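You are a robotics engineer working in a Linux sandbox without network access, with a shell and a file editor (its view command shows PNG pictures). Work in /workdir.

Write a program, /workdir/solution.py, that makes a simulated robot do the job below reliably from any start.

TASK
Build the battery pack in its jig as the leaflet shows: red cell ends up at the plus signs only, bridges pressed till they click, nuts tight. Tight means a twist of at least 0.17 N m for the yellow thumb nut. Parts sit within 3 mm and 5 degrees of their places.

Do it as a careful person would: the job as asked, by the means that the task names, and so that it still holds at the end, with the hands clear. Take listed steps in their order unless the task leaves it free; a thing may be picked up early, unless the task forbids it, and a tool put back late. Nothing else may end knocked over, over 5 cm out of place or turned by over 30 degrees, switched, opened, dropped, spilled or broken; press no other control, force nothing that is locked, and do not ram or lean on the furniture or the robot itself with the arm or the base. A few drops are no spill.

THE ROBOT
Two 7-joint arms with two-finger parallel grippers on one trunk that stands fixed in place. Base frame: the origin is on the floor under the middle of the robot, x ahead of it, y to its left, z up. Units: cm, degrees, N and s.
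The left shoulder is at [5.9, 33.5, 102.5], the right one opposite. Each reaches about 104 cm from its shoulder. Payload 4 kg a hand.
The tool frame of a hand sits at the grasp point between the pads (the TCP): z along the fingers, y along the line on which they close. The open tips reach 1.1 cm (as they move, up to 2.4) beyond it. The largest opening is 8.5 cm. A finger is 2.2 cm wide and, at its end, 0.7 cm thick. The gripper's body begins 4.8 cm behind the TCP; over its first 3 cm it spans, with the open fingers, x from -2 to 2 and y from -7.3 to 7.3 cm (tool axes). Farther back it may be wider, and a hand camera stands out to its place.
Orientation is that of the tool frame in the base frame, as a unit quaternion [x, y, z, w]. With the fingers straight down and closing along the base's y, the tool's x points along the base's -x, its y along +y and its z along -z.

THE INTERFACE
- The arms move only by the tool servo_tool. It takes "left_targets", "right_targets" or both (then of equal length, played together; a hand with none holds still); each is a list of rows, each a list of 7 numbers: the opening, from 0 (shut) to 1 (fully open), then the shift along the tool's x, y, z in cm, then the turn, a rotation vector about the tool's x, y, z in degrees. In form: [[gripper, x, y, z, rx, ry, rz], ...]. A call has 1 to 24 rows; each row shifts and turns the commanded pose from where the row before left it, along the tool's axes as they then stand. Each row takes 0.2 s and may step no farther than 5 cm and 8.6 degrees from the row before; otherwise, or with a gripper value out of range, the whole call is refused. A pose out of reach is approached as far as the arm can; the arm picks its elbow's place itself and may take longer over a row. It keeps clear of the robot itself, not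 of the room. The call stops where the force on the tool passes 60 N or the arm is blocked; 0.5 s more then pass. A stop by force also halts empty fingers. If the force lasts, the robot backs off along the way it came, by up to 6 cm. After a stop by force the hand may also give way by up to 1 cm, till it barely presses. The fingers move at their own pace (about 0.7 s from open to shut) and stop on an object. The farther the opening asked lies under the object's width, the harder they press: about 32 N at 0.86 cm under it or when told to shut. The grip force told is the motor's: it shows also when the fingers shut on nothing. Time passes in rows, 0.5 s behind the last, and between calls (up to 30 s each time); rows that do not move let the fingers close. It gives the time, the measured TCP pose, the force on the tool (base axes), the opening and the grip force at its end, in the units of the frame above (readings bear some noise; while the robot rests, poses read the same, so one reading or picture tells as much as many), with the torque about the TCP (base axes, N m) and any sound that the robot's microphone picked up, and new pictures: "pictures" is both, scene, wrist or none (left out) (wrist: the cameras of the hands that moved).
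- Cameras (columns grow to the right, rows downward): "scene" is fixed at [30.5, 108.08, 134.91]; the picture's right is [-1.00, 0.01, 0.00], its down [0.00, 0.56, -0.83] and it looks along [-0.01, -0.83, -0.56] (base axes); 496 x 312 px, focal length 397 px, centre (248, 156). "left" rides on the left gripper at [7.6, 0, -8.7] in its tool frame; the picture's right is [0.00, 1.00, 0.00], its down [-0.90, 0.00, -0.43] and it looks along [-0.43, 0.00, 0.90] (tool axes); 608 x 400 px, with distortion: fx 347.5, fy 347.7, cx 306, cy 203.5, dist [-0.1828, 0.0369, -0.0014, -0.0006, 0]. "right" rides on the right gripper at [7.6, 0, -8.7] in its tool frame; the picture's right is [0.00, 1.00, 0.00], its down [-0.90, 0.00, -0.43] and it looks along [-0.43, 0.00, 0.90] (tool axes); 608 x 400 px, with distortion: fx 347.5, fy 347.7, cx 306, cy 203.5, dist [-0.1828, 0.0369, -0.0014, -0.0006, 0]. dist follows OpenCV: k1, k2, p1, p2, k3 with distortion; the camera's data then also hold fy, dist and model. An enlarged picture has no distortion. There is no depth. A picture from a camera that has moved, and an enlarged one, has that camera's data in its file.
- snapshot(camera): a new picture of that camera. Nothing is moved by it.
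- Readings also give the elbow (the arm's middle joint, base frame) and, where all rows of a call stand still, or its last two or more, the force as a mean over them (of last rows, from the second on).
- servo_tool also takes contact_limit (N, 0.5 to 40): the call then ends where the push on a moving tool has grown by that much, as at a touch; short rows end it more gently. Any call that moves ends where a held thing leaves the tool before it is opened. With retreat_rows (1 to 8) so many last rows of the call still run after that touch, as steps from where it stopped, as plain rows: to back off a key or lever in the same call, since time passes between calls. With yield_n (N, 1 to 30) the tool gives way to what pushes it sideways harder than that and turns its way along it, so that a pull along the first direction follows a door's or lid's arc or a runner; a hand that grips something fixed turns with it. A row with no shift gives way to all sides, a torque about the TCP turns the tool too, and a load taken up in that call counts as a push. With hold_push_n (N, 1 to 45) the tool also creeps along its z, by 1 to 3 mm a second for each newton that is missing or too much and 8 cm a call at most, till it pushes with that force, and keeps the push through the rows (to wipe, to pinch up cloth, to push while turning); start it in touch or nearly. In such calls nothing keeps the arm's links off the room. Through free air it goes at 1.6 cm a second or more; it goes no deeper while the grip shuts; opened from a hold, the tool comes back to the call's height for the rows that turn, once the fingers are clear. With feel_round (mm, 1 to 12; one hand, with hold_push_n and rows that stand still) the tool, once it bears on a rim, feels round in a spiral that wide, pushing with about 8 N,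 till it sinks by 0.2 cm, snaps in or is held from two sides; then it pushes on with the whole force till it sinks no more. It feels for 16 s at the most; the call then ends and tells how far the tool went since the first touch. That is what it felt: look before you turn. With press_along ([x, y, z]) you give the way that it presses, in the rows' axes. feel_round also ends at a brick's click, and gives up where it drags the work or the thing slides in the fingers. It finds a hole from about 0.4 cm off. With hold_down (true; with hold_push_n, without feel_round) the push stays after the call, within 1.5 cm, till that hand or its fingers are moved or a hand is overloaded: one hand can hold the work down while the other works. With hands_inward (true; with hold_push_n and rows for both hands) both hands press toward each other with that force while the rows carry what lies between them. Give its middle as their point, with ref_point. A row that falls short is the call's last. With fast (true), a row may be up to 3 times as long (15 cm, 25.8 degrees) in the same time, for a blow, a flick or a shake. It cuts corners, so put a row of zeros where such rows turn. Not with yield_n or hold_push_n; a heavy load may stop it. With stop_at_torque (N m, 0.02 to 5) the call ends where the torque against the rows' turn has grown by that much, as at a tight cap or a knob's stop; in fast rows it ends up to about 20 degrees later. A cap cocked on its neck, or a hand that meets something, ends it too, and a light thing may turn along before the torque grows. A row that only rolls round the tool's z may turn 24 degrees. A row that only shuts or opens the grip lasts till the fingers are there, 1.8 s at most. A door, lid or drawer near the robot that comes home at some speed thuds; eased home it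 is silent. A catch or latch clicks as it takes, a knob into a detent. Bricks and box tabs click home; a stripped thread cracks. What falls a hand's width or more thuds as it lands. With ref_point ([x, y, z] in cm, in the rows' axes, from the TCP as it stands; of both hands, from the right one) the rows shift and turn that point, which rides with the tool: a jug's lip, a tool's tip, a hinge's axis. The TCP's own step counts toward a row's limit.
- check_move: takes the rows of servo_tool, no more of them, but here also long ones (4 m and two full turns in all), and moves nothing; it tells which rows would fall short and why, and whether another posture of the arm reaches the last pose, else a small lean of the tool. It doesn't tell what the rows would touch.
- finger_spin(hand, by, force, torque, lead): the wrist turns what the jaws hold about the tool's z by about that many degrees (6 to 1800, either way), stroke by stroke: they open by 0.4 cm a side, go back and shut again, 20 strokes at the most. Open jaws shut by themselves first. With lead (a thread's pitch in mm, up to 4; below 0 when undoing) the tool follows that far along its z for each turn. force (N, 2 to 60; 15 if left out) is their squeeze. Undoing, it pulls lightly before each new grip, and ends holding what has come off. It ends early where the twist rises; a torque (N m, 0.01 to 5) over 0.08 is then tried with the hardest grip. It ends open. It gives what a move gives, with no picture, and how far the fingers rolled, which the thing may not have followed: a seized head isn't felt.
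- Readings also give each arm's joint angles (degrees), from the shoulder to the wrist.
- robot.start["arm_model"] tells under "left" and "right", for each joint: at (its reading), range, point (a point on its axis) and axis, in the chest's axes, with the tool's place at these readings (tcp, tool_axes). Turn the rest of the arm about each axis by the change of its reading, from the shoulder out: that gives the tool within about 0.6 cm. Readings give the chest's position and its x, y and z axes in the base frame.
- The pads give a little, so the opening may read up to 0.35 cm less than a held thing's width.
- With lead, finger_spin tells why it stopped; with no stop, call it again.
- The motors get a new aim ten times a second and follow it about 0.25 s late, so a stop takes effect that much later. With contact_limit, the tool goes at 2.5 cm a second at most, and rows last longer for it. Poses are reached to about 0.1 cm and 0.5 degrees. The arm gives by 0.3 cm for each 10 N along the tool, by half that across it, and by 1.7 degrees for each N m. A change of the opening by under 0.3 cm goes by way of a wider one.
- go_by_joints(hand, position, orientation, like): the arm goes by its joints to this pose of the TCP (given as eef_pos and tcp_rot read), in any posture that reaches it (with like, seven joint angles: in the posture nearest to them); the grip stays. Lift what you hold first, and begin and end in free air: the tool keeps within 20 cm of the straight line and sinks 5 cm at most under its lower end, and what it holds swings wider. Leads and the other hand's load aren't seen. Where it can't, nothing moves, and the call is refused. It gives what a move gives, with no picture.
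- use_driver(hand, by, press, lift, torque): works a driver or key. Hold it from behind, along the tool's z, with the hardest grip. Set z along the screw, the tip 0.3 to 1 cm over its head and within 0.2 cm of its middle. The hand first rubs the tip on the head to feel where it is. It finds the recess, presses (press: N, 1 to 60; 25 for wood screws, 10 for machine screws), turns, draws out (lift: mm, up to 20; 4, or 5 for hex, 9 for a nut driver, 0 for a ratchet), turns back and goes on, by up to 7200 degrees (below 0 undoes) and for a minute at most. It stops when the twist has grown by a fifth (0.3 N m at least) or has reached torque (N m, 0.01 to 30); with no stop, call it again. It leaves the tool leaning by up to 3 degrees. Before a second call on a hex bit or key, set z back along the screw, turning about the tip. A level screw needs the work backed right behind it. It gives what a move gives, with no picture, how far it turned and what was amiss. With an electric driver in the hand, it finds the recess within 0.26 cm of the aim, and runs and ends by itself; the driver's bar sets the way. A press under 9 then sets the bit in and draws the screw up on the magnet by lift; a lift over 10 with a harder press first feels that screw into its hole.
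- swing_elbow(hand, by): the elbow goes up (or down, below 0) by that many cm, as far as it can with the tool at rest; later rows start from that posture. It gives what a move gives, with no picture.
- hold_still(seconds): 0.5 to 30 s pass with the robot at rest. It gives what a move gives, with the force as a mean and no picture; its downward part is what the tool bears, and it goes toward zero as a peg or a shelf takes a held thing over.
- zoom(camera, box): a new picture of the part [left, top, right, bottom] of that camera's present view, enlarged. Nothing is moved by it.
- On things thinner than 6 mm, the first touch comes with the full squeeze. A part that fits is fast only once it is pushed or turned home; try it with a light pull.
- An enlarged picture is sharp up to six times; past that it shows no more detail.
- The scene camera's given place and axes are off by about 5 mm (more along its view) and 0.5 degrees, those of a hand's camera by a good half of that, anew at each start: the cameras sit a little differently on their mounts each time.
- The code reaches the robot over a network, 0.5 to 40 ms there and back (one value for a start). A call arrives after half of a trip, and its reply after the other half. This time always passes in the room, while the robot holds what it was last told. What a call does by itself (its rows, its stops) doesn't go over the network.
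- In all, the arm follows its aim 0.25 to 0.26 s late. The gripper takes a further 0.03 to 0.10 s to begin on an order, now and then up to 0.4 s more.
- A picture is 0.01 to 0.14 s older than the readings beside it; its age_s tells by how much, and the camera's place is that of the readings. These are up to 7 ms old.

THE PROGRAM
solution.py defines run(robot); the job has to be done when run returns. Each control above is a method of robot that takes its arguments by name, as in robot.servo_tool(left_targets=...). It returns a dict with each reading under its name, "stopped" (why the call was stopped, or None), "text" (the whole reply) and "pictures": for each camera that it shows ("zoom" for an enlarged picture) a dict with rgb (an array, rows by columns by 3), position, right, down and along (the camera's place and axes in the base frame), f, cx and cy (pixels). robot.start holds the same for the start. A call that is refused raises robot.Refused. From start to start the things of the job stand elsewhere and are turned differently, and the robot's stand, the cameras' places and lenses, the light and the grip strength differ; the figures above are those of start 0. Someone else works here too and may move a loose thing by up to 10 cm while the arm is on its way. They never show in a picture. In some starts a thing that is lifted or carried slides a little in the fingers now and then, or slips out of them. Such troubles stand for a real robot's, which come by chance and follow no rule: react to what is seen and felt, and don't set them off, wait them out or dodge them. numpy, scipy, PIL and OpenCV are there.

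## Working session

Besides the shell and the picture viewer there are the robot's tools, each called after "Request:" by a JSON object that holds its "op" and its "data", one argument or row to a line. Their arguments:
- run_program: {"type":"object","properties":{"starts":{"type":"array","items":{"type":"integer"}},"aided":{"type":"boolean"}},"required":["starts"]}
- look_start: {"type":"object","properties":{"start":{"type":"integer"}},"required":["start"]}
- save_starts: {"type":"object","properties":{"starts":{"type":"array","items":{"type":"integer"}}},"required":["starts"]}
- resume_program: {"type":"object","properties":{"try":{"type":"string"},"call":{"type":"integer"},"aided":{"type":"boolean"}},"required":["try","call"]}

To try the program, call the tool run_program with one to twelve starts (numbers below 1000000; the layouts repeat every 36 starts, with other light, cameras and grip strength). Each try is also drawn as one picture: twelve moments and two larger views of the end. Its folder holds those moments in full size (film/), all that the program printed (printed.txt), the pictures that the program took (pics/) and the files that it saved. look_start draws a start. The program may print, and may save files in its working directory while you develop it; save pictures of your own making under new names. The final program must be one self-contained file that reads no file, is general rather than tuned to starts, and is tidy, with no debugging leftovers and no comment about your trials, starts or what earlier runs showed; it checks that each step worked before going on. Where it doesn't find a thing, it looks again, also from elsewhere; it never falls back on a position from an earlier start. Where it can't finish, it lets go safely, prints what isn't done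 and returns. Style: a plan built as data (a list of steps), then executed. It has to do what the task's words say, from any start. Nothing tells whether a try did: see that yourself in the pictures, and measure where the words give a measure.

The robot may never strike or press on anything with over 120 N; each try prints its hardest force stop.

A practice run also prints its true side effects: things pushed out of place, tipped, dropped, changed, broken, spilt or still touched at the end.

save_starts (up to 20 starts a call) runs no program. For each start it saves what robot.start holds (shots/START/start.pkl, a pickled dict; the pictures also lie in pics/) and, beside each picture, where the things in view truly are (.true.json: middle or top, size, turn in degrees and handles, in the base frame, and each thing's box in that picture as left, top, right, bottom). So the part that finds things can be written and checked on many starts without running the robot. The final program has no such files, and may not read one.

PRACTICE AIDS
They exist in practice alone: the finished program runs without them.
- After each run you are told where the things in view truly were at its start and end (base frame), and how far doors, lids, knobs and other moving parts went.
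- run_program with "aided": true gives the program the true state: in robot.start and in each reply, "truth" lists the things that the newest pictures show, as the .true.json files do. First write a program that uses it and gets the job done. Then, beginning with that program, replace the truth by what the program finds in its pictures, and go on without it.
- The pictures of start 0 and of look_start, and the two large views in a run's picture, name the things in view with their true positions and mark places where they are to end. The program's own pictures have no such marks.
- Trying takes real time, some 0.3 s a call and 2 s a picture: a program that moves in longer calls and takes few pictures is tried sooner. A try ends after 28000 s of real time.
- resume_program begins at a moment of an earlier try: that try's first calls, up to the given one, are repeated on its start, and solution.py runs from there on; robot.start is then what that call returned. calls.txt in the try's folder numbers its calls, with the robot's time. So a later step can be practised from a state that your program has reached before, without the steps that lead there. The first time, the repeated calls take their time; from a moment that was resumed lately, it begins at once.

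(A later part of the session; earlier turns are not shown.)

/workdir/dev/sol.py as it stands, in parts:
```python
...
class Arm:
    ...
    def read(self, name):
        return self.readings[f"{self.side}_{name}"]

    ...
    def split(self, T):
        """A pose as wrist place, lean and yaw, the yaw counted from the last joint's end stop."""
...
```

```bash
cd /workdir && cat src/60_choose.py src/70_looking.py
```

```text
# ---------------------------------------------------------------- choosing a hand and a grip

PITCHES = (0, 7, -7, 14, -14, 22, -22, 30, -30, 38, -38, 45, -45, 52, -52, 57, 61)
SKEWS = (0, 12, -12, 21, -21, 33, -33)  # shutting jaws turn a skew bridge straight
OPEN_BY, RELEASE_BY = 1.3, 0.9
EASY = 9.0


@dataclass
class Seat:
    """Where a part is to sit, and from how far above it is guided in."""
    pose: np.ndarray
    depth: float
    on_pack: bool = False


@dataclass
class Transfer:
    """A way to take a part and bring it to a seat; the grip is the tool's pose in the part's axes."""
    cost: float
    arm: Arm
    part: Part
    take: np.ndarray
    grip: np.ndarray
    width: float
    gap: float
    seat: Seat = None


def grip_from_above(shape, turn, pitch, along=0.0, lengthwise=False):
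    """The tool's pose in the part's axes that holds it from above once it rests with this turn, and the width held."""
    R, size = tool_turn(90 * lengthwise, pitch), shape.extent(turn)
    width = size[0 if lengthwise else 1]
    lowest = shape.grip_z if upright(turn) and not lengthwise else 0.3 - size[2] / 2
    tip = R[:, 2] * (1, 1, 0) + (along, 0, lowest + PAD_HALF * abs(R[2, 0]))
    return pose(turn=turn.T) @ pose(tip - tip_reach(width) * R[:, 2], R), width


def resting(shape, T):
    """The turn with which a part rests the same way up as at this pose."""
    return rot(shape.side) if shape.side and not upright(T) else np.eye(3) if T[2, 2] > 0 else END_OVER_END


def turn_toward(shape, T, goal):
    """The next way to rest on the way from a pose to a goal; upside down, that is on its side."""
    return rot(shape.side) if shape.side and T[2, 2] * goal[2, 2] < -0.35 else resting(shape, goal)


def backed_off(T, by):
    return T @ pose((0, 0, -by))


def cheapest(ways):
    return min((way for way in ways if way and way.cost < math.inf), key=lambda way: way.cost, default=None)


class Chooser:
    """Weighs the ways of taking and putting parts by reach, lean and room."""

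    def __init__(self, bench, arms):
        self.bench, self.arms = bench, arms
        self.shunned = []
        self.margin = 1.0

    def effort(self, arm, room, T, gap, lift, slack=0.0):
        """What it costs to work at this pose and to rise straight from it; infinite if that can't be done."""
        top = shifted(T, UP * lift)
        if not all(arm.reaches(end, -slack, 152 + 20 * slack) for end in (top, T)):
            return math.inf
        if any(gap_xy(arm.wrist(T), other.park[:3, 3]) < 22 for other in self.arms if other is not arm):
            return math.inf
        things, table = room.round_hand(T, gap)
        things = np.minimum.reduce([things, room.round_hand(backed_off(T, 3), gap)[0], room.round_hand(top, gap)[0]])
        if min(things[:4].min() / 0.15, things[4:].min() / 0.4, table[4:].min() / 0.5,
               room.round_forearm(arm, T) / 1.5) < self.margin - 2 * slack:
            return math.inf
        failures = sum(tried is arm and gap_xy(old[:3, 3], T[:3, 3]) < 3 and turn_between(old, T) < 25
                       for tried, old in self.shunned)
        return (angle_between(T[:3, 2], -UP) / 10 + 1.5 * ((1 - things / 1.5).clip(0) ** 2).sum() + 3 * failures
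                + max(abs(arm.roll(T)) - 105, 0) / 25
                + max(np.linalg.norm(arm.wrist(top) - arm.shoulder) - arm.span + 3, 0) / 3)

    def take(self, arm, room, part, grip, width, leeway):
        """The cheapest way to get this grip on a loose part, higher by up to the leeway, or None."""
        best = None
        for skew, spin in itertools.product(SKEWS[:5 if width > 3 else 7] if part.shape is BRIDGE else (0,),
                                            part.shape.spins):
            lying = turned(part.pose, UP * skew, part.place) @ spin
            T, gap = lying @ grip, width + OPEN_BY + 3 * abs(math.sin(math.radians(skew)))
            tips = backed_off(T, -tip_reach(width))[2, 3] - np.abs(T[2, :2]) @ (PAD_HALF, gap / 2 + 0.7)
            sunk = max(room.level + 0.22 - tips, 0)
            if abs(T[2, 1]) > 0.6 or T[2, 2] > -0.45 or sunk > leeway:
                continue
            T = shifted(T, UP * sunk)
            cost = abs(skew) / 6 + sunk + 8 * abs(T[2, 1]) + 0.5 * arm.way_to(T)
            if not best or cost < best.cost:
                cost += self.effort(arm, room, T, gap, 2.5)
                best = cheapest([best, Transfer(cost, arm, part, T, inverse(lying) @ T, width, gap)])
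        return best

    def takes(self, room, part, turn, pitch, lengthwise=False):
        """The ways to take a part such that the tool leans by pitch once the part rests with this turn."""
        leeway = 0.35 if upright(part.pose) == upright(turn) else 1.0
        for arm, along in itertools.product(self.arms, (0, 3, -3, 5.5, -5.5) if part.shape.size[0] > 9 else (0,)):
            way = self.take(arm, room, part, *grip_from_above(part.shape, turn, pitch, along, lengthwise), leeway)
            if way:
                yield replace(way, cost=way.cost + abs(along) / 1.5 + lengthwise)

    def best_takes(self, room, part, turn):
        """The best few ways to take a part that is then to be set down on the table with this turn."""
        ways = [way for pitch in PITCHES if pitch > -40 or part.shape is CELL and upright(turn)
                for lengthwise in {False, part.shape is BRIDGE}
                for way in self.takes(room, part, turn, pitch, lengthwise)]
        return sorted(ways, key=lambda way: way.cost)[:8]

    def put(self, room, way, seat):
        """The cost of the best way to seat a part that is held so, and the part's pose there."""
        ways = []
        for T in (seat.pose @ spin for spin in way.part.shape.spins[:None if upright(seat.pose) else 1]):
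            tool = T @ way.grip
            cost = self.effort(way.arm, room, tool, way.width + RELEASE_BY, seat.depth + 1.0)
            ways.append((cost + 0.5 * way.arm.way_to(tool, way.take)
                         + seat.on_pack * (angle_between(tool[:3, 2], -UP) / 13) ** 2, T))
        return min(ways, key=lambda way: way[0])

    def direct(self, room, part, seat, pitches=PITCHES):
        """The best transfer of a part to a seat in one go, or None."""
        if self.bench.askew(part) or part.pose[2, 2] * seat.pose[2, 2] < 0:
            return None
        best = None
        for pitch in pitches:
            if best and best.cost < abs(pitch) / 5:
                break
            for way in self.takes(room, part, resting(part.shape, seat.pose), pitch):
                if not best or way.cost < best.cost:
                    best = cheapest([best, replace(way, cost=way.cost + self.put(room, way, seat)[0], seat=seat)])
        return best

    def rests_for(self, room, part, turn):
        """Free places on the mat where a part can wait with this turn, the nearest first."""
        bench, shape = self.bench, part.shape
        places = MAP[bench.mat_seen & (MAP[:, :2] % 4 == 0).all(1)] + UP * (bench.level + shape.extent(turn)[2] / 2)
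        for place in sorted(places, key=lambda place: gap_xy(place, part.place)):
            if gap_xy(place, bench.base[:3, 3]) < 32 and any(
                    arm.reaches(pose(place + UP * 7, tool_turn(heading(arm.shoulder - place)))) for arm in self.arms):
                for yaw in range(0, 360 if not upright(turn) else 30 if shape.round else 180, 30):
                    T = flat(*place, yaw) @ pose(turn=turn)
                    if bench.on_mat(apply(T, 1.2 * shape.surface)) and room.round_part(shape, T, table=False) > 2.0:
                        yield Seat(T, 0.5)

    def onward(self, room, part, seat):
        """The best way on from a resting place: to the seat, or the take that turns it further."""
        turn = turn_toward(part.shape, part.pose, seat.pose)
        if part.pose[2, 2] * seat.pose[2, 2] > 0.9:
            return self.direct(room, part, seat, PITCHES[:7])
        return cheapest(self.best_takes(room, part, turn))

    def by_way_of_a_rest(self, room, part, seat):
        """The best transfer to a resting place from which a part can go on, turning it if that is possible; or None."""
        turns = turn_toward(part.shape, part.pose, seat.pose), resting(part.shape, part.pose)
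        found = []
        for turn in turns[:1 if np.allclose(*turns) else 2]:
            takes = self.best_takes(room, part, turn)
            for rest in itertools.islice(self.rests_for(room, part, turn), 400 if takes else 0):
                first = cheapest(replace(way, cost=way.cost + self.put(room, way, rest)[0], seat=rest) for way in takes)
                second = first and self.onward(room, Part(part.shape, rest.pose), seat)
                if second:
                    found.append(replace(first, cost=first.cost + second.cost))
                if len(found) > 11:
                    break
            if found:
                break
        return cheapest(found)

    def transfer(self, parts, seat):
        """The best next transfer for one of these parts, or None. Tight ways count only if no others do."""
        rooms = [(Room(self.bench, part), part) for part in parts]
        for self.margin in (1.0, 0.3):
            best = cheapest(self.direct(room, part, seat) for room, part in rooms)
            if not best or best.cost > EASY:
                best = cheapest([best, *(self.by_way_of_a_rest(room, part, seat) for room, part in rooms)])
            if best:
                return best
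        return None

# ---------------------------------------------------------------- getting about and looking

TABLE_GUESS, SETTLING_TIME = 74.2, 0.5
OVERVIEWS = ((38, 22, 120), (42, 45, 120), (52, 10, 118), (27, 8, 120))
# the hand's turn from the outward direction, its outward lean, its distance, and how far aside it looks
BASE_VIEWS = ((60, 0, 34, 7), (115, 26, 27, -6), (180, 4, 29, 5), (245, 26, 34, -8), (300, 0, 27, 6))
CRUISING_HEIGHTS, CARRYING_HEIGHTS = (8.0, 12.5, 17.0, 23.0, 30.0), (3.2, 5.0)


class Looker:
    """Moves the hands through free air and learns the bench from their cameras."""

    def __init__(self, robot):
        self.robot = robot
        self.arms = [Arm(robot, side) for side in ("right", "left")]
        self.bench = None

    def picture(self, arm):
        arm.note(self.robot.hold_still(seconds=SETTLING_TIME))
        view = View(self.robot.snapshot(camera=arm.side)["pictures"][arm.side], arm.camera_error, arm.mat_colour)
        arm.mat_colour = view.mat
        if not arm.load:
            for block in finger_blocks(arm.gap):
                view.hidden |= view.cover(apply(arm.tool, grid(*block)), 3)
        return view

    def look(self, arm):
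        return self.bench.observe(self.picture(arm))

    def raised(self, arm, room, T, gap, height):
        """T, lifted till the hand and its load are that high over the table."""
        lowest = room.round_hand(T, gap)[1].min()
        if arm.load:
            lowest = min(lowest, apply(T, arm.load.surface())[:, 2].min() - room.level)
        return arm.within_reach(shifted(T, UP * max(height - lowest, 0)))

    def travel(self, arm, goal, gap=None):
        """Go to a pose by the lowest way that clears everything. The other hand makes room first."""
        for other in self.arms:
            if other is not arm and np.linalg.norm(other.aim[:3, 3] - other.park[:3, 3]) > 5 and goal is not arm.park:
                self.travel(other, other.park)
        room, width = Room(self.bench), max(arm.gap, gap or 0)
        ends = min(room.on_the_way(arm, T, width) for T in (arm.aim, goal))

        def spare(corners, wanted):
            route = [corners[0], *arm.route(corners)]
            poses = [T for A, B in zip(route, route[1:]) for T in line(A, B, 1.6, 9)]
            return min((room.on_the_way(arm, T, width) - wanted - 0.5 * (not arm.reaches(T, -0.3, 175)) for T in poses),
                       default=0.0)

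        best = -math.inf, None
        for height in CARRYING_HEIGHTS * bool(arm.load) + CRUISING_HEIGHTS:
            up, over = (self.raised(arm, room, T, width, height) for T in (arm.aim, goal))
            least = min(spare([up, over], 1.5), *(spare(leg, min(ends, 0.6) - 0.15)
                                                  for leg in ([arm.aim, up], [over, goal])))
            best = max(best, (least, (up, over, goal)), key=lambda way: way[0])
            if least >= 0:
                break
        if best[0] < -1.0:
            raise Trouble(f"no free way for the {arm.side} hand")
        arm.go(*best[1], gap=gap)

    def view_of(self, arm, target, turn, lean, distance, aside=0.0):
        """A pose in reach and in free air from which the hand's camera sees the target, or None."""
        outward, room = heading(target - arm.shoulder), Room(self.bench)
        upright_view = arm.viewpoint(target + aside * bearing(outward + turn + 90), outward + turn, distance)
        too_near = arm.overreach(upright_view)[1] > 0
        for degrees in range(0, -30, -4) if too_near and not lean else (*range(lean, 62, 4), -lean, -0.7 * lean):
            T = turned(upright_view, -degrees * bearing(outward + 90), target)
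            if (arm.reaches(T, 1.0, 140) and room.on_the_way(arm, T, MAX_GAP) > 2.5
                    and room.round_hand(T, MAX_GAP)[1].min() > CRUISING_HEIGHTS[0]):
                return T
        return None

    def find_base(self):
        """Look down on the table from high up till the base is found and its signs are read."""
        views, places = [], grid(np.arange(20, 100, BASE_REST.step), np.arange(-60, 70, BASE_REST.step), TABLE_GUESS)
        surroundings = Probe(ring(12.5, 0, 16), ("mat",), 0.4)
        for x, y, z in OVERVIEWS:
            for arm in self.arms:
                arm.go(arm.within_reach(pose((x, y * arm.outward, z), tool_turn(20 * arm.outward))))
                views.append(self.picture(arm))
                if arm is self.arms[0]:
                    arm.go(arm.park)
            on_mat = places[agreement(views, surroundings, places[:, None] + surroundings.points) > 0.9]
            for _, guess in spot(views, BASE_REST, on_mat, 0.4)[:2]:
                self.bench = Bench(guess)
                self.bench.find_leaflet(views + [View(self.robot.start["pictures"]["scene"])])
                T = self.view_of(arm, guess[:3, 3] + UP * SIGN_Z, BASE_VIEWS[0][0] * arm.outward, 0, 36)
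                if T is not None:
                    self.travel(arm, T)
                    base = match_signs(self.picture(arm), guess)
                    if base is not None:
                        self.bench.base = base
                        return list(zip(self.arms * len(OVERVIEWS), views))
                    self.travel(arm, arm.park)
            arm.go(arm.park)
        raise Trouble("the base was not found")

    def read_signs(self, arm):
        """Look at the base from several sides. Gives the views, and what they show of its signs."""
        views, sightings = [], []
        for shift in (0, 25):
            for turn, lean, distance, aside in BASE_VIEWS:
                target = self.bench.base[:3, 3] + UP * SIGN_Z
                T = self.view_of(arm, target, (turn + shift) * arm.outward, lean, distance, aside)
                if T is None:
                    continue
                self.travel(arm, T)
                views.append(self.picture(arm))
                base = match_signs(views[-1], self.bench.base)
                if base is not None and turn_between(base, self.bench.base) < 20:
                    numbers, pixels = sign_middles(views[-1], base)
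                    if len(numbers) > 4:
                        sightings.append((views[-1], numbers, pixels))
            if len(sightings) > 3:
                break
        if len(sightings) < 3:
            raise Trouble(f"the {arm.side} camera can't read the signs on the base")
        return [(arm, view) for view in views], sightings

    def survey(self):
        """Measure the base together with the cameras' mounts, then find the leaflet and the loose parts."""
        views, sightings = self.find_base(), []
        for arm in reversed(self.arms):
            more, signs = self.read_signs(arm)
            views, sightings = more + views, [signs, *sightings]
        for arm, found in zip(self.arms, adjust(self.bench.base, sightings)):
            arm.base, arm.camera_error = found
        self.bench.base = between(self.arms[0].base, self.arms[1].base, 0.5)
        for arm, view in views:
            view.correct(arm.camera_error)
        self.bench.find_leaflet([view for _, view in views])
        for _, view in views:
            self.bench.observe(view)

    def view_at(self, place, turns, distance):
        """A picture of a place from the first of these sides that a hand can get to, or None."""
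        arms = sorted(self.arms, key=lambda arm: gap_xy(place, arm.shoulder) + 0.3 * gap_xy(place, arm.aim[:3, 3]))
        for arm, turn in itertools.product(arms, turns):
            T = self.view_of(arm, place, turn, 0, distance)
            if T is not None:
                self.travel(arm, T, MAX_GAP)
                return self.picture(arm)
        return None

    def views_round(self, place):
        """Close pictures of a place from up to four sides."""
        for turns in ((75, 100, 50), (150, 130, 170), (215, 235, 195), (290, 265, 310)):
            view = self.view_at(place, turns, 25)
            if view:
                yield view

    def tour(self, near):
        """Pictures of the whole bench, first round a given place."""
        places = apply(self.bench.base, [(0, 0, 0), *(r * bearing(a + r) for r in (20, 38) for a in range(0, 360, 60))])
        if near is not None:
            places = [(*near[:2], self.bench.level), *sorted(places, key=lambda place: gap_xy(place, near))]
        for turns, distance in (((180, 120, 240, 70, 290), 36), ((70, 290, 120, 240, 180), 27)):
            for place in map(np.array, places):
                view = self.view_at(place, turns, distance)
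                if view:
                    yield view

    def examine(self, shape, place):
        """The part near a place, however it lies, measured from several sides; or None."""
        seen = []
        for view in self.views_round(place):
            off = {patch: np.linalg.norm(patch.middle - view.project(place)) / view.scale(place)
                   for patch in self.bench.unexplained(view, shape)}
            seen += [patch for patch in off if off[patch] == min(off.values()) < 5 + max(shape.size) / 4]
        eyes = [patch.view.eye - place for patch in seen]
        if any(angle_between(a, b) > 12 for a, b in itertools.combinations(eyes, 2)):
            T, merit = fit_anyhow(shape, seen)
            if merit > 0.35:
                return Part(shape, T, 10.0)
        return None

    def hunt(self, shape, near=None):
        """Look over the bench till a missing part of this shape is found. True if it is."""
        bench, examined = self.bench, []
        for view in self.tour(near):
            known = list(bench.loose)
            new = [part for part in bench.observe(view) if part.shape is shape and part not in known]
            bench.loose = [part for part in bench.loose if part not in new]
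            clues = [(part.place, part) for part in new] + [
                (view.ground(patch.middle, bench.level + 1.5)[0], None) for patch in bench.unexplained(view, shape)]
            for place, spotted in clues:
                if gap_xy(place, bench.base[:3, 3]) < WORK_RADIUS + 10 and all(gap_xy(place, old) > 3 for old in examined):
                    examined.append(place)
                    part = self.examine(shape, place) or spotted
                    if part:
                        bench.loose.append(part)
                        return True
        return False
```

```bash
cd /workdir && cat src/80_building.py src/85_nuts.py src/90_plan.py; cat dev/wrap.py dev/solution_dev.py
```

```text
# ---------------------------------------------------------------- taking and fitting parts

ATTEMPTS = 6


def pad_depth(shape, T):
    """How far the tool must back off for its tips to be clear of a part that it holds from above."""
    return (shape.size[2] / 2 - shape.grip_z) / max(-T[2, 2], 0.6) + 1.0


def pad_frame(tool):
    """Axes between the pads: y along the line on which they close, z up."""
    return flat(*apply(tool, (0, 0, 1.5)), heading(tool[:3, 1]) - 90)


class Builder(Looker):
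    """Carries out the steps of the plan, checking each."""

    def __init__(self, robot):
        super().__init__(robot)
        self.chooser = self.way = None

    def prepare(self):
        self.survey()
        self.chooser = Chooser(self.bench, self.arms)

    def stock(self, step):
        """The loose parts for a step in the order of choice: fallen, right way up, and at last upside down."""
        parts = self.bench.all_of(step.shape)
        fallen = [part for part in parts if self.bench.askew(part)]
        ready = [part for part in parts if part not in fallen and (part.pose[2, 2] > 0) == step.red_up]
        return [choice for choice in (fallen, ready) if choice] or [parts] * (self.bench.lacks(step.shape) <= 0)

    def follow_part(self, way):
        """Look at the part again and move the grip with it; false if it is gone or no longer fit to take so."""
        before = way.part.pose
        if way.part not in self.look(way.arm):
            self.bench.loose = [part for part in self.bench.loose if part is not way.part]
            self.chooser.shunned.append((way.arm, way.take))
            return False
        way.take = way.part.pose @ inverse(before) @ way.take
        effort = self.chooser.effort(way.arm, Room(self.bench, way.part), way.take, way.gap, 2.5, slack=0.4)
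        return gap_xy(before[:3, 3], way.part.place) < 1.5 and turn_between(before, way.part.pose) < 20 and effort < math.inf

    def approach(self, step):
        """Bring an open hand just over a part for this step. Gives the transfer that is to follow."""
        way = None
        for _ in range(8):
            while not self.stock(step):
                if not self.hunt(step.shape, way and way.part.place):
                    raise Trouble(f"no {step.shape.name} is to be found")
            way = next(filter(None, (self.chooser.transfer(parts, step.seat(self.bench.base))
                                     for parts in self.stock(step))), None)
            if not way:
                part = self.stock(step)[0][0]
                self.bench.loose.remove(part)
                self.hunt(step.shape, part.place)
                raise Trouble(f"no hand can get at the {step.shape.name}")
            arm, depth = way.arm, pad_depth(step.shape, way.take)
            self.chooser.shunned.append((arm, way.take))
            hover = self.raised(arm, Room(self.bench), backed_off(way.take, depth + 4), way.gap, 5.0)
            self.travel(arm, hover, way.gap)
            self.chooser.shunned.pop()
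            if self.follow_part(way):
                if arm.slide(backed_off(way.take, depth), contact_limit=6)["stopped"]:
                    raise Trouble(f"the hand met something on its way to the {step.shape.name}")
                if self.follow_part(way):
                    return way
        raise Trouble(f"the {step.shape.name} is never where it was seen")

    def take(self, way):
        arm, part = way.arm, way.part
        self.chooser.shunned.append((arm, way.take))
        arm.slide(backed_off(way.take, pad_depth(part.shape, way.take) - 0.6), 0.4)
        arm.slide(way.take, 0.4, contact_limit=4)
        miss = (inverse(arm.tool) @ way.take)[:3, 3]
        if np.linalg.norm(miss) > 0.45:
            raise Trouble(f"the fingers can't get round the {part.shape.name}")
        arm.grip(0)
        if not -0.5 < arm.gap - way.width < 0.6:
            arm.grip(way.gap)
            raise Trouble(f"the fingers missed the {part.shape.name}")
        self.chooser.shunned.pop()
        self.bench.loose.remove(part)
        arm.load = Part(part.shape, pose(miss * (1, 0, 1)) @ inverse(way.grip))
        arm.follow(line(arm.aim, shifted(arm.aim, UP * 2.5), 1.0))

    def check_grip(self, arm):
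        """See whether the load has slid down or turned in the fingers."""
        view, shape, T = self.picture(arm), arm.load.shape, arm.tool @ arm.load.pose
        slid, edges = fit_edges([view], shape, shifted(T, -UP * 0.8), (0, 0.15, 1.3, 0, 0, 0), pad_frame(arm.tool))
        turned_too, more = fit_edges([view], shape, slid, (0.4, 0.15, 0.4, 0, 12, 0), pad_frame(arm.tool))
        self.log_load("slid", arm, view, slid, edges)
        self.log_load("full", arm, view, turned_too, more)
        if edges < 0.62 and more > edges + 0.15:
            arm.hold(turned_too)
        elif edges > 0.4 and abs(slid[2, 3] - T[2, 3]) > 0.25:
            arm.hold(slid)

    def log_load(self, *args):
        pass

    def put(self, way, seat):
        """Carry the load to its seat and guide it home. Gives the pose that it was meant to have."""
        arm, shape = way.arm, way.part.shape
        goal = self.chooser.put(Room(self.bench), way, seat)[1]

        def tool_at(height):
            return shifted(goal, UP * height) @ inverse(arm.load.pose)

        def height():
            return (arm.tool @ arm.load.pose - goal)[2, 3]

        self.travel(arm, arm.within_reach(tool_at(seat.depth + 2.0)))
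        for attempt in range(3):
            self.check_grip(arm)
            arm.slide(tool_at(seat.depth + 0.8), 0.5, contact_limit=4)
            arm.slide(tool_at(seat.depth + 0.3), 0.3, contact_limit=4)
            heard = arm.slide(tool_at(-0.8 if seat.on_pack else -1.6), 0.25, contact_limit=4)["text"]
            if not seat.on_pack:
                return goal
            down = list(-arm.aim[2, :3])
            if height() > 0.35:
                heard += arm.follow([arm.aim] * 3, hold_push_n=8, feel_round=3, press_along=down)["text"]
            clicks = shape is BRIDGE
            if clicks and height() < 0.6 and "heard: snap" not in heard:
                heard += arm.follow([arm.aim] * 6, hold_push_n=15, press_along=down)["text"]
            if "heard: snap" in heard if clicks else height() < 0.35:
                return goal
            arm.slide(tool_at(seat.depth + 1.0), 0.7)
        raise Trouble(f"the {shape.name} won't go home")

    def let_go(self, arm, shape):
        arm.load = None
        arm.grip(arm.gap + RELEASE_BY + 0.15)
        arm.slide(backed_off(arm.tool, pad_depth(shape, arm.tool)), 1.0)

    def shows_seated(self, view, step):
        """Whether the picture shows the part at its seat, the right way up."""
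        shape, T = step.shape, step.seat(self.bench.base).pose
        length, width, height = shape.size
        T, edges = fit_edges([view], shape, T, (0.3, 0.3, 0.6 if shape is NUT else 0.3, 0, 0, 0),
                             floor=self.bench.level + SIGN_Z + 0.3)
        face = ring(0.33 * width, 0) if shape.round else border(length - 0.5, width - 0.7, 0, 0.5)
        seen, coloured = view.test(apply(T, face) + UP * height / 2, shape.colours[-1:])
        self.log_load("seated", edges, coloured.sum() / max(seen.sum(), 1))
        return edges > 0.68 and seen.mean() > 0.4 and (coloured.sum() > 0.15 * seen.sum()) == step.red_up

    def seated(self, step, *views):
        """Whether the part is seen at its seat, in these pictures or else from other sides."""
        views = itertools.chain(views, self.views_round(step.seat(self.bench.base).pose[:3, 3]))
        return any(self.shows_seated(view, step) for view in views)

    def fit(self, step):
        """Bring a part to its seat, by way of resting places if need be, and see that it stays there."""
        for _ in range(6):
            self.way = way = self.approach(step)
            self.take(way)
            goal = self.put(way, step.seat(way.arm.base) if way.seat.on_pack else way.seat)
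            self.let_go(way.arm, step.shape)
            if way.seat.on_pack:
                self.bench.fitted.append(Part(step.shape, goal))
                if not self.seated(step, self.picture(way.arm)):
                    self.bench.fitted.pop()
                    raise Dropped(step.shape, goal[:3, 3], "did not stay in its place")
                return
            self.bench.loose.append(Part(step.shape, goal, 5.0))
        raise Trouble(f"the {step.shape.name} can't be brought to the pack")

    def set_aside(self, arm):
        """Put the load down on a free place."""
        room, shape, T = Room(self.bench), arm.load.shape, arm.tool @ arm.load.pose
        rests = itertools.islice(self.chooser.rests_for(room, Part(shape, T), resting(shape, T)), 600)
        rest = next((rest for rest in rests if self.chooser.put(room, self.way, rest)[0] < math.inf), None)
        if rest is None:
            raise Trouble(f"there is no place to put the {shape.name} down")
        goal = self.put(self.way, rest)
        self.let_go(arm, shape)
        self.bench.loose.append(Part(shape, goal, 5.0))

    def recover(self, trouble):
        """Get the hands empty and into free air, and look for whatever has fallen."""
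        for arm in self.arms:
            if arm.load:
                arm.slide(shifted(arm.aim, UP * 2.5), 1.0)
                self.set_aside(arm)
            if arm.aim[2, 3] < TABLE_GUESS + 20:
                arm.grip(min(max(arm.gap, arm.opening) + RELEASE_BY * (arm.opening < arm.gap), MAX_GAP))
                arm.slide(arm.within_reach(shifted(backed_off(arm.aim, 3), UP * 3)), 2.0)
            if isinstance(trouble, FellShort) and trouble.arm is arm:
                arm.slide(self.raised(arm, Room(self.bench), arm.aim, arm.gap, CRUISING_HEIGHTS[-1]), 4.0)
                arm.unwind()
        if isinstance(trouble, Dropped):
            self.robot.hold_still(seconds=2)
            self.hunt(trouble.shape, trouble.place)

    def withdraw(self):
        """Let go of everything and take both hands away."""
        self.recover(None)
        for arm in self.arms if self.bench else ():
            self.travel(arm, arm.park)

# ---------------------------------------------------------------- running the nuts down

STROKE_STEP, LIGHT_GRIP = 11.0, 1.9
NUT_HOME, THREAD_TURNS, THREAD_PITCH = 9.8, 6.0, 0.1
SEATING_TWIST, PROVING_TWIST, FINAL_TURN = 0.1, 0.24, 12.0


class Fitter(Builder):
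    """Also screws the thumb nuts down."""

    def __init__(self, robot):
        super().__init__(robot)
        self.turns = {}

    def stroke_round(self, nut):
        """The arm and the poses of the longest stroke round a nut, with no more lean than it takes."""
        room, strokes = Room(self.bench, nut), []
        for arm, pitch in itertools.product(self.arms, (0, 8, 15, 22, 30, 38, 45)):
            grip, width = grip_from_above(NUT, np.eye(3), pitch)
            yaws = heading(arm.shoulder - nut.place) + STROKE_STEP * np.arange(12, -13, -1)
            poses = [flat(*nut.place, yaw) @ grip for yaw in yaws]
            for fits, run in itertools.groupby(
                    poses, lambda T: self.chooser.effort(arm, room, T, width + OPEN_BY, 2.0) < math.inf):
                run = list(run)
                if fits and len(run) > 3:
                    strokes.append((len(run) - pitch / 4 - 3 * arm.way_to(run[0]), arm, run))
        if not strokes:
            raise Trouble("no hand can turn the nut")
        return max(strokes, key=lambda stroke: stroke[0])[1:]

    def turn(self, arm, nut, degrees, row, **options):
        """Turn the hand clockwise round the nut. Gives the degrees turned, and whether the twist stopped it."""
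        start, count = arm.aim, math.ceil(abs(degrees) / row)
        angles = degrees * np.arange(1, count + 1) / count
        if start[2, 2] < -0.998:
            poses = [start @ flat(0, 0, 0, angle) for angle in angles]
        else:
            poses = [turned(start, -UP * angle, nut.place) for angle in angles]
        stopped = arm.follow(poses, **options)["stopped"]
        if stopped and "torque grew" not in stopped:
            raise Trouble(f"the hand was stopped while it turned the nut: {stopped}")
        return min(zip(angles, poses), key=lambda step: turn_between(step[1], arm.tool))[0], bool(stopped)

    def pinch(self, arm, nut, at, gap):
        """Open, go back round the nut to the start of the stroke, and take hold again."""
        arm.grip(NUT.size[0] + OPEN_BY)
        self.turn(arm, nut, (heading(arm.aim[:3, 1]) - heading(at[:3, 1]) - 30) % 360 - 330, ROLL_DEG)
        arm.slide(at)
        arm.grip(gap)
        if abs(arm.gap - NUT.size[0]) > 0.25:
            raise Trouble("the nut is not between the fingers")

    def screw_down(self, step):
        """Set a nut on its post and run it down with a light grip; once it resists, tighten it with the full one."""
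        seat = step.seat(self.bench.base).pose
        nut = next((part for part in self.bench.fitted if part.shape is NUT and gap_xy(part.place, seat[:3, 3]) < 1), None)
        if nut in self.turns and not self.seated(step):
            self.bench.fitted.remove(nut)
            raise Dropped(NUT, nut.place, "has come off its post")
        if nut is None:
            self.fit(replace(step, foot=NUT_HOME + THREAD_TURNS * THREAD_PITCH))
            nut = self.bench.fitted[-1]
        nut.pose = seat
        made, resists = self.turns.setdefault(nut, [0.0]), False
        arm, stroke = self.stroke_round(nut)
        start, span = stroke[0], STROKE_STEP * (len(stroke) - 1)
        self.travel(arm, arm.within_reach(shifted(start, UP * 4)), NUT.size[0] + OPEN_BY)
        if arm.slide(start, 0.5, contact_limit=4)["stopped"]:
            raise Trouble("the fingers can't get round the nut")
        for _ in range(math.ceil(2 * THREAD_TURNS * 360 / span) + 4):
            self.pinch(arm, nut, start, 0 if resists else LIGHT_GRIP)
            if resists:
                twist = PROVING_TWIST - np.clip(arm.read("torque")[2], -0.12, 0.06)
                degrees, tight = self.turn(arm, nut, min(span - FINAL_TURN, 60), 2.5, stop_at_torque=twist)
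                if tight and made[0] < THREAD_TURNS - 1.5:
                    raise Trouble("the nut binds before it is down")
                if tight:
                    self.turn(arm, nut, FINAL_TURN, 2.0)
                    return self.let_go(arm, NUT)
                resists = False
            else:
                arm.slide(shifted(arm.aim, -UP * THREAD_PITCH))
                degrees, resists = self.turn(arm, nut, span, ROLL_DEG, stop_at_torque=SEATING_TWIST)
                resists |= made[0] + degrees / 360 > THREAD_TURNS + 0.3
            made[0] += degrees / 360
        raise Trouble("the nut turns without getting tight")

# ---------------------------------------------------------------- the plan, as the leaflet gives it

@dataclass
class Step:
    """One thing to do with a part: where along the base, how high its foot ends, and from what height it is guided."""
    words: str
    action: object
    shape: Shape
    x: float
    foot: float
    entry: float
    red_up: bool = True

    def seat(self, base):
        turn = np.eye(3) if self.red_up else END_OVER_END
        return Seat(base @ pose((self.x, 0, self.foot + self.shape.size[2] / 2), turn), self.entry - self.foot, True)


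PLAN = [
    *(Step(f"cell, red end up, at plus sign {n}", Fitter.fit, CELL, x, 1.1, SIGN_Z)
      for n, x in enumerate(POCKETS[PLUS], 1)),
    *(Step(f"cell, red end down, at minus sign {n}", Fitter.fit, CELL, x, 1.1, SIGN_Z, red_up=False)
      for n, x in enumerate(POCKETS[~PLUS], 1)),
    Step("spacer over the cells", Fitter.fit, SPACER, 0.0, SLEEVE_TOP, POST_TIP),
    *(Step(f"bridge {n} clicked in", Fitter.fit, BRIDGE, x, 7.65, 8.4)
      for n, x in enumerate(POCKETS.reshape(3, 2).mean(1), 1)),
    Step("hood over the bridges", Fitter.fit, HOOD, 0.0, 8.0, POST_TIP),
    *(Step(f"thumb nut {n} on and tight", Fitter.screw_down, NUT, x, NUT_HOME, POST_TIP)
      for n, x in enumerate(POSTS, 1)),
]


def persist(fitter, action, *arguments):
    """Do something; after each trouble, set things straight and try again. True once it is done."""
    trouble = None
    for _ in range(ATTEMPTS):
        try:
            if trouble:
                fitter.recover(trouble)
            action(fitter, *arguments)
            return True
        except (Trouble, fitter.robot.Refused) as error:
            trouble = error
            print(f"Trouble: {trouble}.")
    return False


def run(robot):
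    fitter = Fitter(robot)
    left = list(PLAN)
    if persist(fitter, Fitter.prepare):
        while left and persist(fitter, left[0].action, left[0]):
            left.pop(0)
    persist(fitter, Fitter.withdraw)
    print("Not done: " + "; ".join(step.words for step in left) + "." if left else "The pack is built.")
"""dev wrapper: logs calls, dumps states for resume"""
import sys,time,pickle,os,glob,traceback; sys.path.insert(0,'/workdir/dev')
import sol
from sol import *
import truth as TR
np.set_printoptions(precision=2,suppress=True,linewidth=200)
NAMES={'purple cell':CELL,'cell spacer':SPACER,'link bridge':BRIDGE,'pack hood':HOOD,'yellow thumb nut':NUT}
SHAPES={s.name:s for s in (CELL,SPACER,BRIDGE,HOOD,NUT,RACK,BASE,JIG)}
class Proxy:
    def __init__(s,robot,n=0):
        s.r=robot; s.start=robot.start; s.Refused=robot.Refused; s.n=n; s.t=0; s.truth=robot.start.get('truth'); s.f=open('log.txt','w'); s.npic=0; s.drop=None; s.gap={'left':0,'right':0}; s.t0=time.time()
    def log(s,*a):
        print(f'[{s.n} {s.t:.0f}s]',*a,file=s.f); s.f.flush()
    def __getattr__(s,name):
        f=getattr(s.r,name)
        def call(**k):
            who='>'.join(fr.name for fr in traceback.extract_stack()[:-1] if fr.filename.endswith('sol.py') and fr.name not in('follow','<lambda>','run','persist','fit','<genexpr>','slide','go','picture','screw_down'))
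            fake=False
            if name=='servo_tool' and s.drop is not None and who.endswith('put>travel') and 'set_aside' not in who:
                key=[a for a in k if 'targets' in a][0]; rows=[list(x) for x in k[key]]; i=int(s.drop*len(rows)); s.drop=None; fake=True
                rows=rows[:min(i+3,22)]
                while len(rows)<i+3 and len(rows)<22: rows.append([0.0]*7)
                for x in rows[-3:]: x[0]=(s.gap[key[:-8]]+0.8)/8.5
                k[key]=rows+[[0.0]*7]; s.log('FAKE DROP at row',i)
            try: r=f(**k)
            except s.r.Refused as e:
                s.log(who,name,'REFUSED',e); raise
            s.n+=1; s.t=r.get('t',s.t)
            for h in s.gap: s.gap[h]=r.get(h+'_finger_gap',s.gap[h])
            if fake: r=dict(r); r['stopped']='the held thing left the tool'; r['text']+='\nthe held thing left the tool; the commanded pose is now the measured one'
            if r.get('pictures'):
                s.npic+=len(r['pictures']); s.pic=next(iter(r['pictures'].values())); s.truth=r.get('truth',s.truth)
            side='left' if 'left_targets' in k or k.get('hand')=='left' else 'right'
            if name=='hold_still' and k['seconds']<1: pass
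            elif name in('snapshot','zoom'): s.log(who,name,k['camera'],'pic',s.npic)
            else:
                extra=[l for l in r['text'].split('\n') if not l.startswith(('t:','left_','right_','chest','truth')) and 'joints allow' not in l]
                s.log(who,side[0],name[:6],len(k.get(side+'_targets',())),{a:b for a,b in k.items() if 'targets' not in a and a not in('hand','press_along','ref_point')} or '',r.get(side+'_eef_pos'),'F',r.get(side+'_ft_force'),'M',r.get(side+'_torque'),'g',r.get(side+'_finger_gap'),r.get(side+'_finger_force'),' | '.join(extra)[:260])
            return r
        return call
class P(pickle.Pickler):
    def persistent_id(s,o):
        if isinstance(o,Proxy): return 'robot'
        if isinstance(o,Shape): return o.name
class U(pickle.Unpickler):
    def persistent_load(s,i): return s.robot if i=='robot' else SHAPES[i]
def dump(b,tag):
    for a in b.arms: a.readings={k:v for k,v in a.readings.items() if k not in('pictures','truth')}
    P(open(f'state_{b.robot.n}_{tag}.pkl','wb')).dump(b)
def restore(robot,path):
    u=U(open(path,'rb')); u.robot=Proxy(robot,int(os.path.basename(path).split('_')[1])); return u.load()
def true_near(px,shape,place):
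    c=[t for t in px.truth or [] if NAMES.get(t['name']) is shape]
    return min(c,key=lambda t:np.linalg.norm(np.array(t['centre'])-place),default=None)
def layout(robot):
    L=robot.start['left_eef_pos']
    return min(range(36),key=lambda s:np.linalg.norm(np.array(TR.start(s)['left_eef_pos'])-L))
def log_load(self,tag,*a):
    px=self.robot
    if tag=='seated': return px.log('   SEATED %.2f %.2f'%a)
    arm,view,W,edges=a
    N=arm.tool@arm.load.pose; t=true_near(px,arm.load.shape,W[:3,3]); F=pad_frame(arm.tool)[:3,:3]
    tr=None if t is None else (np.array(t['centre'])-N[:3,3])@F
    px.log('   LOAD',tag,arm.load.shape.name,'pitch %.0f'%angle_between(arm.tool[:3,2],-UP),'fit',(W-N)[:3,3]@F,'turn %.1f'%(rotvec(W[:3,:3]@N[:3,:3].T)@F)[1],'e %.2f'%edges,'true',tr,t and t['tilt'])
    if tag!='full': pickle.dump(dict(tag=tag,pic=px.pic,err=arm.camera_error,mat=view.mat,tool=arm.tool,gap=arm.gap,load=arm.load.pose,shape=arm.load.shape.name,t=t,truth=px.truth,level=self.bench.level,base=self.bench.base),open(f'load_{px.n:03d}.pkl','wb'))
Builder.log_load=log_load
def brief(px,shape=None): return [(t['name'][-4:],t['centre'],t['yaw'],t['tilt']) for t in px.truth or [] if t['name'] in NAMES and (shape is None or NAMES[t['name']] is shape)]
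_recover=Builder.recover
def recover(self,trouble):
    px=self.robot
    if trouble: px.log('TROUBLE',trouble); dump(self,'trouble')
    _recover(self,trouble)
    if isinstance(trouble,Dropped): px.log('AFTER DROP',trouble.shape.name,trouble.place,brief(px,trouble.shape),'lacks',self.bench.lacks(trouble.shape))
Builder.recover=recover
_persist=sol.persist
def persist(f,action,*a):
    px=f.robot; i=PLAN.index(a[0]) if a else action.__name__
    dump(f,f'step{i}'); ok=_persist(f,action,*a)
    px.log('DONE' if ok else 'FAILED',i,'real',round(time.time()-px.t0),[np.array(x.read('joint angles')).round().astype(int).tolist() for x in f.arms])
    if i=='prepare' and ok: px.log('prep',f.bench.base[:3,3],round(heading(f.bench.base[:3,0]),2),[x.camera_error for x in f.arms],{s.name:len(f.bench.all_of(s)) for s in SHAPES.values()})
    return ok
sol.persist=persist
_pic=Looker.picture
def picture(self,arm):
    v=_pic(self,arm); px=self.robot
    pickle.dump(dict(pic=px.pic,err=arm.camera_error,mat=v.mat,tool=arm.tool,gap=arm.gap,loaded=bool(arm.load),truth=px.truth,side=arm.side),open(f'pic_{px.n:03d}.pkl','wb'))
    return v
Looker.picture=picture
def dev_run(robot):
    sol.print=lambda *a: (px.log('PRINT',*a), print(str(a[0])[:70]) if not a[0].startswith('Trouble') else None)
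    px=Proxy(robot); sol.run(px)
def dev_resume(robot,path,first):
    f=restore(robot,path); px=f.robot
    sol.print=lambda *a: (px.log('PRINT',*a), print(str(a[0])[:70]))
    return f
def view_at(run,n):
    d=pickle.load(open(f'/workdir/runs/{run}/pic_{n:03d}.pkl','rb')); v=View(d['pic'],d['err'],d['mat'])
    if not d['loaded']:
        for b in finger_blocks(d['gap']): v.hidden|=v.cover(apply(d['tool'],grid(*b)),3)
    return v,d
def state_at(run,n):
    class R: start={}; Refused=Exception
    f=max((f for f in glob.glob(f'/workdir/runs/{run}/state_*.pkl') if int(os.path.basename(f).split('_')[1])<=n),key=lambda f:int(os.path.basename(f).split('_')[1]))
    cwd=os.getcwd(); os.chdir('/tmp'); b=restore(R,f); os.chdir(cwd); return b
def overlay(v,parts):
    im=v.rgb.copy(); im[v.hidden]=im[v.hidden]//2+np.array([0,0,60],np.uint8)
    for p in parts:
        pts,_=visible_edges(p.shape,apply(inverse(p.pose),v.eye))
        for q in v.project(apply(p.pose,pts)): cv2.circle(im,tuple(np.rint(q).astype(int)),1,(0,255,0),-1)
    return im
import sys; sys.path.insert(0,'/workdir/dev')
from wrap import dev_run as run
```

```bash
cd /workdir && cat dev/plantest.py dev/tlib.py dev/truth.py dev/sumr.sh dev/lg.sh dev/ed.py dev/show.py; cat > dev/lint.py <<'E'
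import ast,builtins,sys,re
src=open('/workdir/dev/sol.py').read(); tree=ast.parse(src)
top=set()
for n in tree.body:
    if isinstance(n,(ast.FunctionDef,ast.ClassDef)): top.add(n.name)
    elif isinstance(n,ast.Assign):
        for t in n.targets:
            top|={x.id for x in ast.walk(t) if isinstance(x,ast.Name)}
    elif isinstance(n,(ast.Import,ast.ImportFrom)): top|={a.asname or a.name for a in n.names}
import symtable
def walk(t):
    for s in t.get_symbols():
        if s.is_global() and s.is_referenced() and s.get_name() not in top and not hasattr(builtins,s.get_name()): print('UNDEFINED',t.get_name(),s.get_name())
        if t.get_type()=='function' and s.is_local() and not s.is_referenced() and s.get_name() not in('_','self') and not any(s.get_name() in c.get_identifiers() for c in t.get_children()): print('unused local',t.get_name(),s.get_name())
    for c in t.get_children(): walk(c)
walk(symtable.symtable(src,'sol','exec'))
for n in top:
    if len(re.findall(r'\b'+n+r'\b',src))<2: print('unused',n)
meths=[f.name for c in tree.body if isinstance(c,ast.ClassDef) for f in c.body if isinstance(f,ast.FunctionDef)]
for m in meths:
    if not m.startswith('__') and not re.search(r'\.'+m+r'\b',src): print('unused method',m)
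attrs={n.attr for n in ast.walk(tree) if isinstance(n,ast.Attribute) and isinstance(n.value,ast.Name) and n.value.id in('self','bench','arm','room','view','way','part','shape','step','seat')}
stored={n.attr for n in ast.walk(tree) if isinstance(n,ast.Attribute) and isinstance(n.ctx,ast.Store)}|{f.target.id for c in tree.body if isinstance(c,ast.ClassDef) for f in c.body if isinstance(f,ast.AnnAssign)}
print('unknown attrs',attrs-stored-set(meths))
print('long lines',[(i+1,len(l)) for i,l in enumerate(src.split('\n')) if len(l)>120])
E
python3 dev/lint.py
```

```text
import sys; sys.path.insert(0,'/workdir/dev')
from tlib import *
import truth
class R: pass
def world(s):
    r=R(); r.start=truth.start(s); arms=[Arm(r,x) for x in('left','right')]
    for a in arms: a.aim=a.park
    T=truth.things(s); bt=[t for t in T if t['name']=='pack base'][0]
    b=Bench(flat(*bt['centre'][:2],74.2,bt['yaw']))
    b.loose=[Part(RACK,b.base@flat(-15.5,-13,1),10)]+[Part(NAMES[t['name']],tpose(t),10) for t in T if t['name'] in NAMES]
    lf=[t for t in T if t['name']=='leaflet']
    b.leaflet=flat(*lf[0]['centre'][:2],74.2,lf[0]['yaw'])@flat(0,-9.65,0) if lf else b.base@flat(4,19,0)
    loc=apply(inverse(b.base),MAP); b.mat_seen=(np.abs(loc[:,0])<24)&(np.abs(loc[:,1])<24)
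    return b,arms
if __name__=='__main__':
  for s in map(int,sys.argv[1:]):
    b,arms=world(s); c=Chooser(b,arms); out=[]; t0=time.time()
    for st in PLAN:
        seat=st.seat(b.base)
        for leg in range(3):
            parts=[p for p in b.all_of(st.shape) if p.pose[2,2]*seat.pose[2,2]>0]
            if not parts: out.append('?'); break
            t=c.transfer(parts,seat)
            if not t: out.append('**NONE '+st.shape.name+str([p.place[:2] for p in parts])); break
            P=c.put(Room(b,t.part),t,t.seat)[1]
            t.part.pose=P; t.arm.aim=P@t.grip
            lean=round(angle_between(t.take[:3,2],-UP))
            out.append(f"{st.shape.name[0]}{t.arm.side[0].upper()}{lean or ''}{'' if t.seat is seat else '>'}{'len' if t.width>4.1 else ''}{'!' if c.margin<1 else ''}"+(f'({t.cost:.0f})' if t.cost>9 else ''))
            if t.seat is seat: b.loose.remove(t.part); b.fitted.append(t.part); break
    print(s,round(time.time()-t0),' '.join(out),flush=True)
import sys,pickle,time; sys.path.insert(0,'/workdir/dev')
from sol import *
import sol
from show import *
np.set_printoptions(precision=2,suppress=True,linewidth=200)
NAMES={'purple cell':CELL,'cell spacer':SPACER,'link bridge':BRIDGE,'pack hood':HOOD,'yellow thumb nut':NUT}
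def tpose(t,dz=0):
    T=flat(*t['centre'][:2],np.mean(t['foot_top_z'])+dz,t['yaw'])
    return T@pose(turn=rot((180,0,0))) if t['tilt']>170 else T
def load(s):
    d=pickle.load(open(f'/workdir/runs/012_start{s}/data.pkl','rb')); B,E=d['calib']
    d['level']=B[2,3]+3.5-SIGN_Z; d['base']=B.copy(); d['base'][2,3]=d['level']
    return d
def mkview(d,p):
    v=View(p,d['calib'][1][p['side']])
    for b in finger_blocks(p['gap']): v.hidden|=v.cover(apply(p['tool'],grid(*b)),4)
    return v
def draw(v,shape,T,S=5,pad=14,im=None):
    pts,_=visible_edges(shape,apply(inverse(T),v.eye)); px=v.project(apply(T,pts))
    lo=np.maximum(px.min(0)-pad,0).astype(int); hi=np.minimum(px.max(0)+pad,v.size).astype(int)
    S=min(S,420/max(hi-lo))
    im=cv2.resize(v.rgb[lo[1]:hi[1],lo[0]:hi[0]],None,fx=S,fy=S,interpolation=cv2.INTER_CUBIC)
    for q in px: cv2.circle(im,tuple(np.rint(((q-lo+0.5)*S-0.5)*8).astype(int)),8,(0,255,0),-1,cv2.LINE_AA,3)
    return im
import json,pickle,numpy as np
def things(s):
    names={}
    for c in ['scene','left','right']:
        for x in json.load(open(f'/workdir/shots/{s%36}/pics/000_{c}.true.json'))['things']:
            names[(x['name'],tuple(x['centre']))]=x
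    return list(names.values())
def start(s): return pickle.load(open(f'/workdir/shots/{s}/start.pkl','rb'))
#!/bin/bash
# summary of a batch
for d in /workdir/runs/$1_*; do echo "== $(basename $d) $(grep -c . $d/calls.txt) calls; $(grep -E 'DONE|FAILED' $d/log.txt | tail -1 | cut -d' ' -f1-6)"; grep -E 'TROUBLE|AFTER|FAILED|REFUSED|swing_' $d/log.txt | sed -E "s/, /,/g; s/'//g; s/  +/ /g" | cut -c1-${2:-150} | head -${3:-8}; done
#!/bin/bash
# lg.sh run from to
awk -v a=$2 -v b=$3 '{n=substr($1,2)+0; if(n>=a&&n<=b) print}' /workdir/runs/$1/log.txt | sed -E 's/(left|right) joints allow[^|]*\|? ?//; s/servo_ //; s/the commanded pose now lies on the row.s line, as far along as the tool got//; s/the force on the tool changed by as much as was asked/TOUCH/; s/\(left hand\)|\(right hand\)//; s/'"'"'//g; s/contact_limit/cl/; s/, /,/g; s/  +/ /g' | grep -v 'picture \(snapshot\|zoom\)' | if [ -z "$4" ]; then sed -E 's/ M \[[^]]*\]//'; else cat; fi | cut -c1-${5:-230}
def edit(path,*pairs):
    path='/workdir/src/'+path+'.py' if '/' not in path else path
    s=open(path).read()
    for a,b in pairs:
        if isinstance(a,tuple):
            i=s.index(a[0]); j=s.index(a[1],i) if a[1] else len(s); s=s[:i]+b+s[j:]
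        else:
            assert s.count(a)==1,(path,a,s.count(a)); s=s.replace(a,b)
    open(path,'w').write(s)
import cv2,numpy as np
def sheet(ims,nc,out='/workdir/m.png',sc=1,labels=None,rgb=True):
    h=max(i.shape[0] for i in ims);w=max(i.shape[1] for i in ims);res=[]
    for k,i in enumerate(ims):
        if i.ndim==2: i=np.dstack([i]*3)
        a=np.zeros((h,w,3),np.uint8);a[:i.shape[0],:i.shape[1]]=i[:,:,::-1] if rgb else i
        a=cv2.resize(a,None,fx=sc,fy=sc,interpolation=cv2.INTER_AREA if sc<1 else cv2.INTER_CUBIC)
        if labels: cv2.putText(a,str(labels[k]),(3,12),0,0.45,(0,255,255),1)
        res.append(a)
    while len(res)%nc: res.append(np.zeros_like(res[0]))
    cv2.imwrite(out,np.vstack([np.hstack(res[i:i+nc]) for i in range(0,len(res),nc)]))
UNDEFINED top x
UNDEFINED top y
UNDEFINED top angle
UNDEFINED top z
unused local rectangle length
unused local rectangle width
unused local rectangle z
unused local rectangle spread
unused local corners length
unused local corners width
unused local genexpr .0
unused local genexpr .0
unused local genexpr .0
unused local genexpr .0
unused local visible_edges heights
unused local genexpr .0
unused local genexpr .0
unused local fit_edges shape
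unused local fit_edges floor
unused local profiles reach
unused local agreement clouds
unused local genexpr .0
unused local genexpr .0
unused local genexpr .0
unused local genexpr .0
unused local misses points
unused local genexpr .0
unused local genexpr .0
unused local genexpr .0
unused local all_of shape
unused local genexpr .0
unused local genexpr .0
unused local genexpr .0
unused local genexpr .0
unused local genexpr .0
unused local genexpr .0
unused local genexpr .0
unused local genexpr .0
unused local genexpr .0
unused local genexpr .0
unused local genexpr .0
unused local genexpr .0
unused local best_takes room
unused local best_takes part
unused local best_takes turn
unused local genexpr .0
unused local genexpr .0
unused local genexpr .0
unused local genexpr .0
unused local genexpr .0
unused local genexpr .0
unused local genexpr .0
unused local genexpr .0
unused local genexpr .0
unused local genexpr .0
unused local genexpr .0
unused local hunt known
unused local genexpr .0
unused local genexpr .0
unused local log_load args
unused local put attempt
unused local genexpr .0
unused local genexpr .0
unused local stroke_round grip
unused local turn nut
unused local genexpr .0
unused local genexpr .0
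unused local genexpr .0
unused local genexpr .0
unused local genexpr .0
unused local genexpr .0
unused method force
unknown attrs set()
long lines [(198, 122), (200, 124), (222, 131), (420, 126), (1062, 124), (1081, 123), (1513, 123), (1564, 125), (1780, 123)]
```

```bash
cd /workdir && sed -i "/unused local/d" dev/lint.py && (timeout 560 python3 dev/plantest.py $(seq 0 17) > /tmp/p1.txt 2>&1 & timeout 560 python3 dev/plantest.py $(seq 18 35) > /tmp/p2.txt 2>&1; wait); cat /tmp/p1.txt /tmp/p2.txt
```

```text
0 6 cL cL cL14 cL cL cL sL7 bL bL bL hL nL nL
1 12 cR cL cL cR7 cL cL sR bL14 bL7>len bL bL38>(15) bL hR nR7 nR
2 18 cR cR cR cR cR cR sR bR bL bR>len bL hR nR nR
3 5 cL cL cL cL cL cL sL bL bL14 bL14 hL nL nR
4 16 cR7 cL cL cR7 cL cL sR bR22> bR bL14>len bL bL38>len(14) bL hR nR7 nR
5 11 cR cL cL cR7 cL cL sR bR14 bL14>len bL bL61>len(23) bR hR nR7 nR
6 8 cR cR cR cR cL cL sL bL7 bL7 bL38>(13) bR hR nR nR
7 6 cL cL cL cL cL cL sL bL bL bL hR nR nR
8 39 cR7 cR7 cR14 cR14 cR14 cL> cR sR bR30>(11) bR bL57>(16) bR bL38>(17) bR hR nR7 nR
9 4 cL cL7 cL7 cL cL cL sR7 bL bL bL hL nL nL
10 5 cL cL cL14 cL cL cL sL7 bL bL bL hL nL nL
11 7 cL cL cL cL cL cL sL bL bL bL hL nL nR
12 7 cR cL cL cL cL cL sL bL bR7 bL22>len bL hL nL nR
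13 9 cL cL cL cL cL cL sL bR7 bL14 bL30>len(15) bL hL nL nR
14 7 cR cR cR cR cR cL sR bR bL bR7 hR nR nR
15 9 cR cR cR cR cR cR sR bL bL bR hL nR nR
16 13 cR cR cL cL cL cL sL bL bL14 bL14>len bL hL nL nR
17 7 cR cL cL cL cL cL sL bL bL bL14 hL nL nR
18 7 cL cL cL cL cL cL sL bL bL bL30>(10) bL hL nL nR
19 8 cR cR cL cL cL cL sL bL bL14 bL22>len(9) bL hR nR nR
20 16 cR cR cL cL cL cL sL bL bL>len bL bL22>len bL hL nL nR
21 7 cL cL cL14 cL cL cL sL bL bL bL22>(9) bL hL nL nL
22 7 cL cL cL cL cL cL sL bL bR14 bL22>len(9) bL hL nL nR
23 7 cL cL cL cL cL cL sL bL bL14 bL30>len(11) bL hR nL nR
24 10 cL cL cL cL cL cL sL bL bL14>len bL bL22>len(9) bL hL nL nR
25 13 cL cL cL cL cL cL sL bL7 bL38>len(14) bL bL45>(14) bR hL nL7 nR
26 6 cL cL cL cL cL cL sL bL bL bL hL nR nR
27 5 cL cL cL cL cL cL sL bL bL bR hR nR nR
28 12 cR cR cL cL cL cL sL bL bL7>len bL bL38>len(12) bL hR nL nR
29 11 cR cR cL cR cL cL sR bL bL14>len bL bL30>len(12) bL hR nR nR
30 8 cL cL cL cL cL cL sR bL bL bR22> bL hL nL nR
31 13 cL cL cL22> cL cL cL cL sL bL bL7 bL14>len bL hL nL7 nR
32 8 cL cL cL cL cL cL sL bL bL7 bL22>len(10) bL hL7 nL nL
33 11 cL cL cL cL cL cL sL bL bL22>len bL bL30>len(10) bL hR7 nL nL
34 7 cR cR cL cL cL cL sL bL bR bL7 hL nR nL
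35 12 cR cR cL cL cL cL sL bL bL7>len bL bL22>len bL hL nL nR
```

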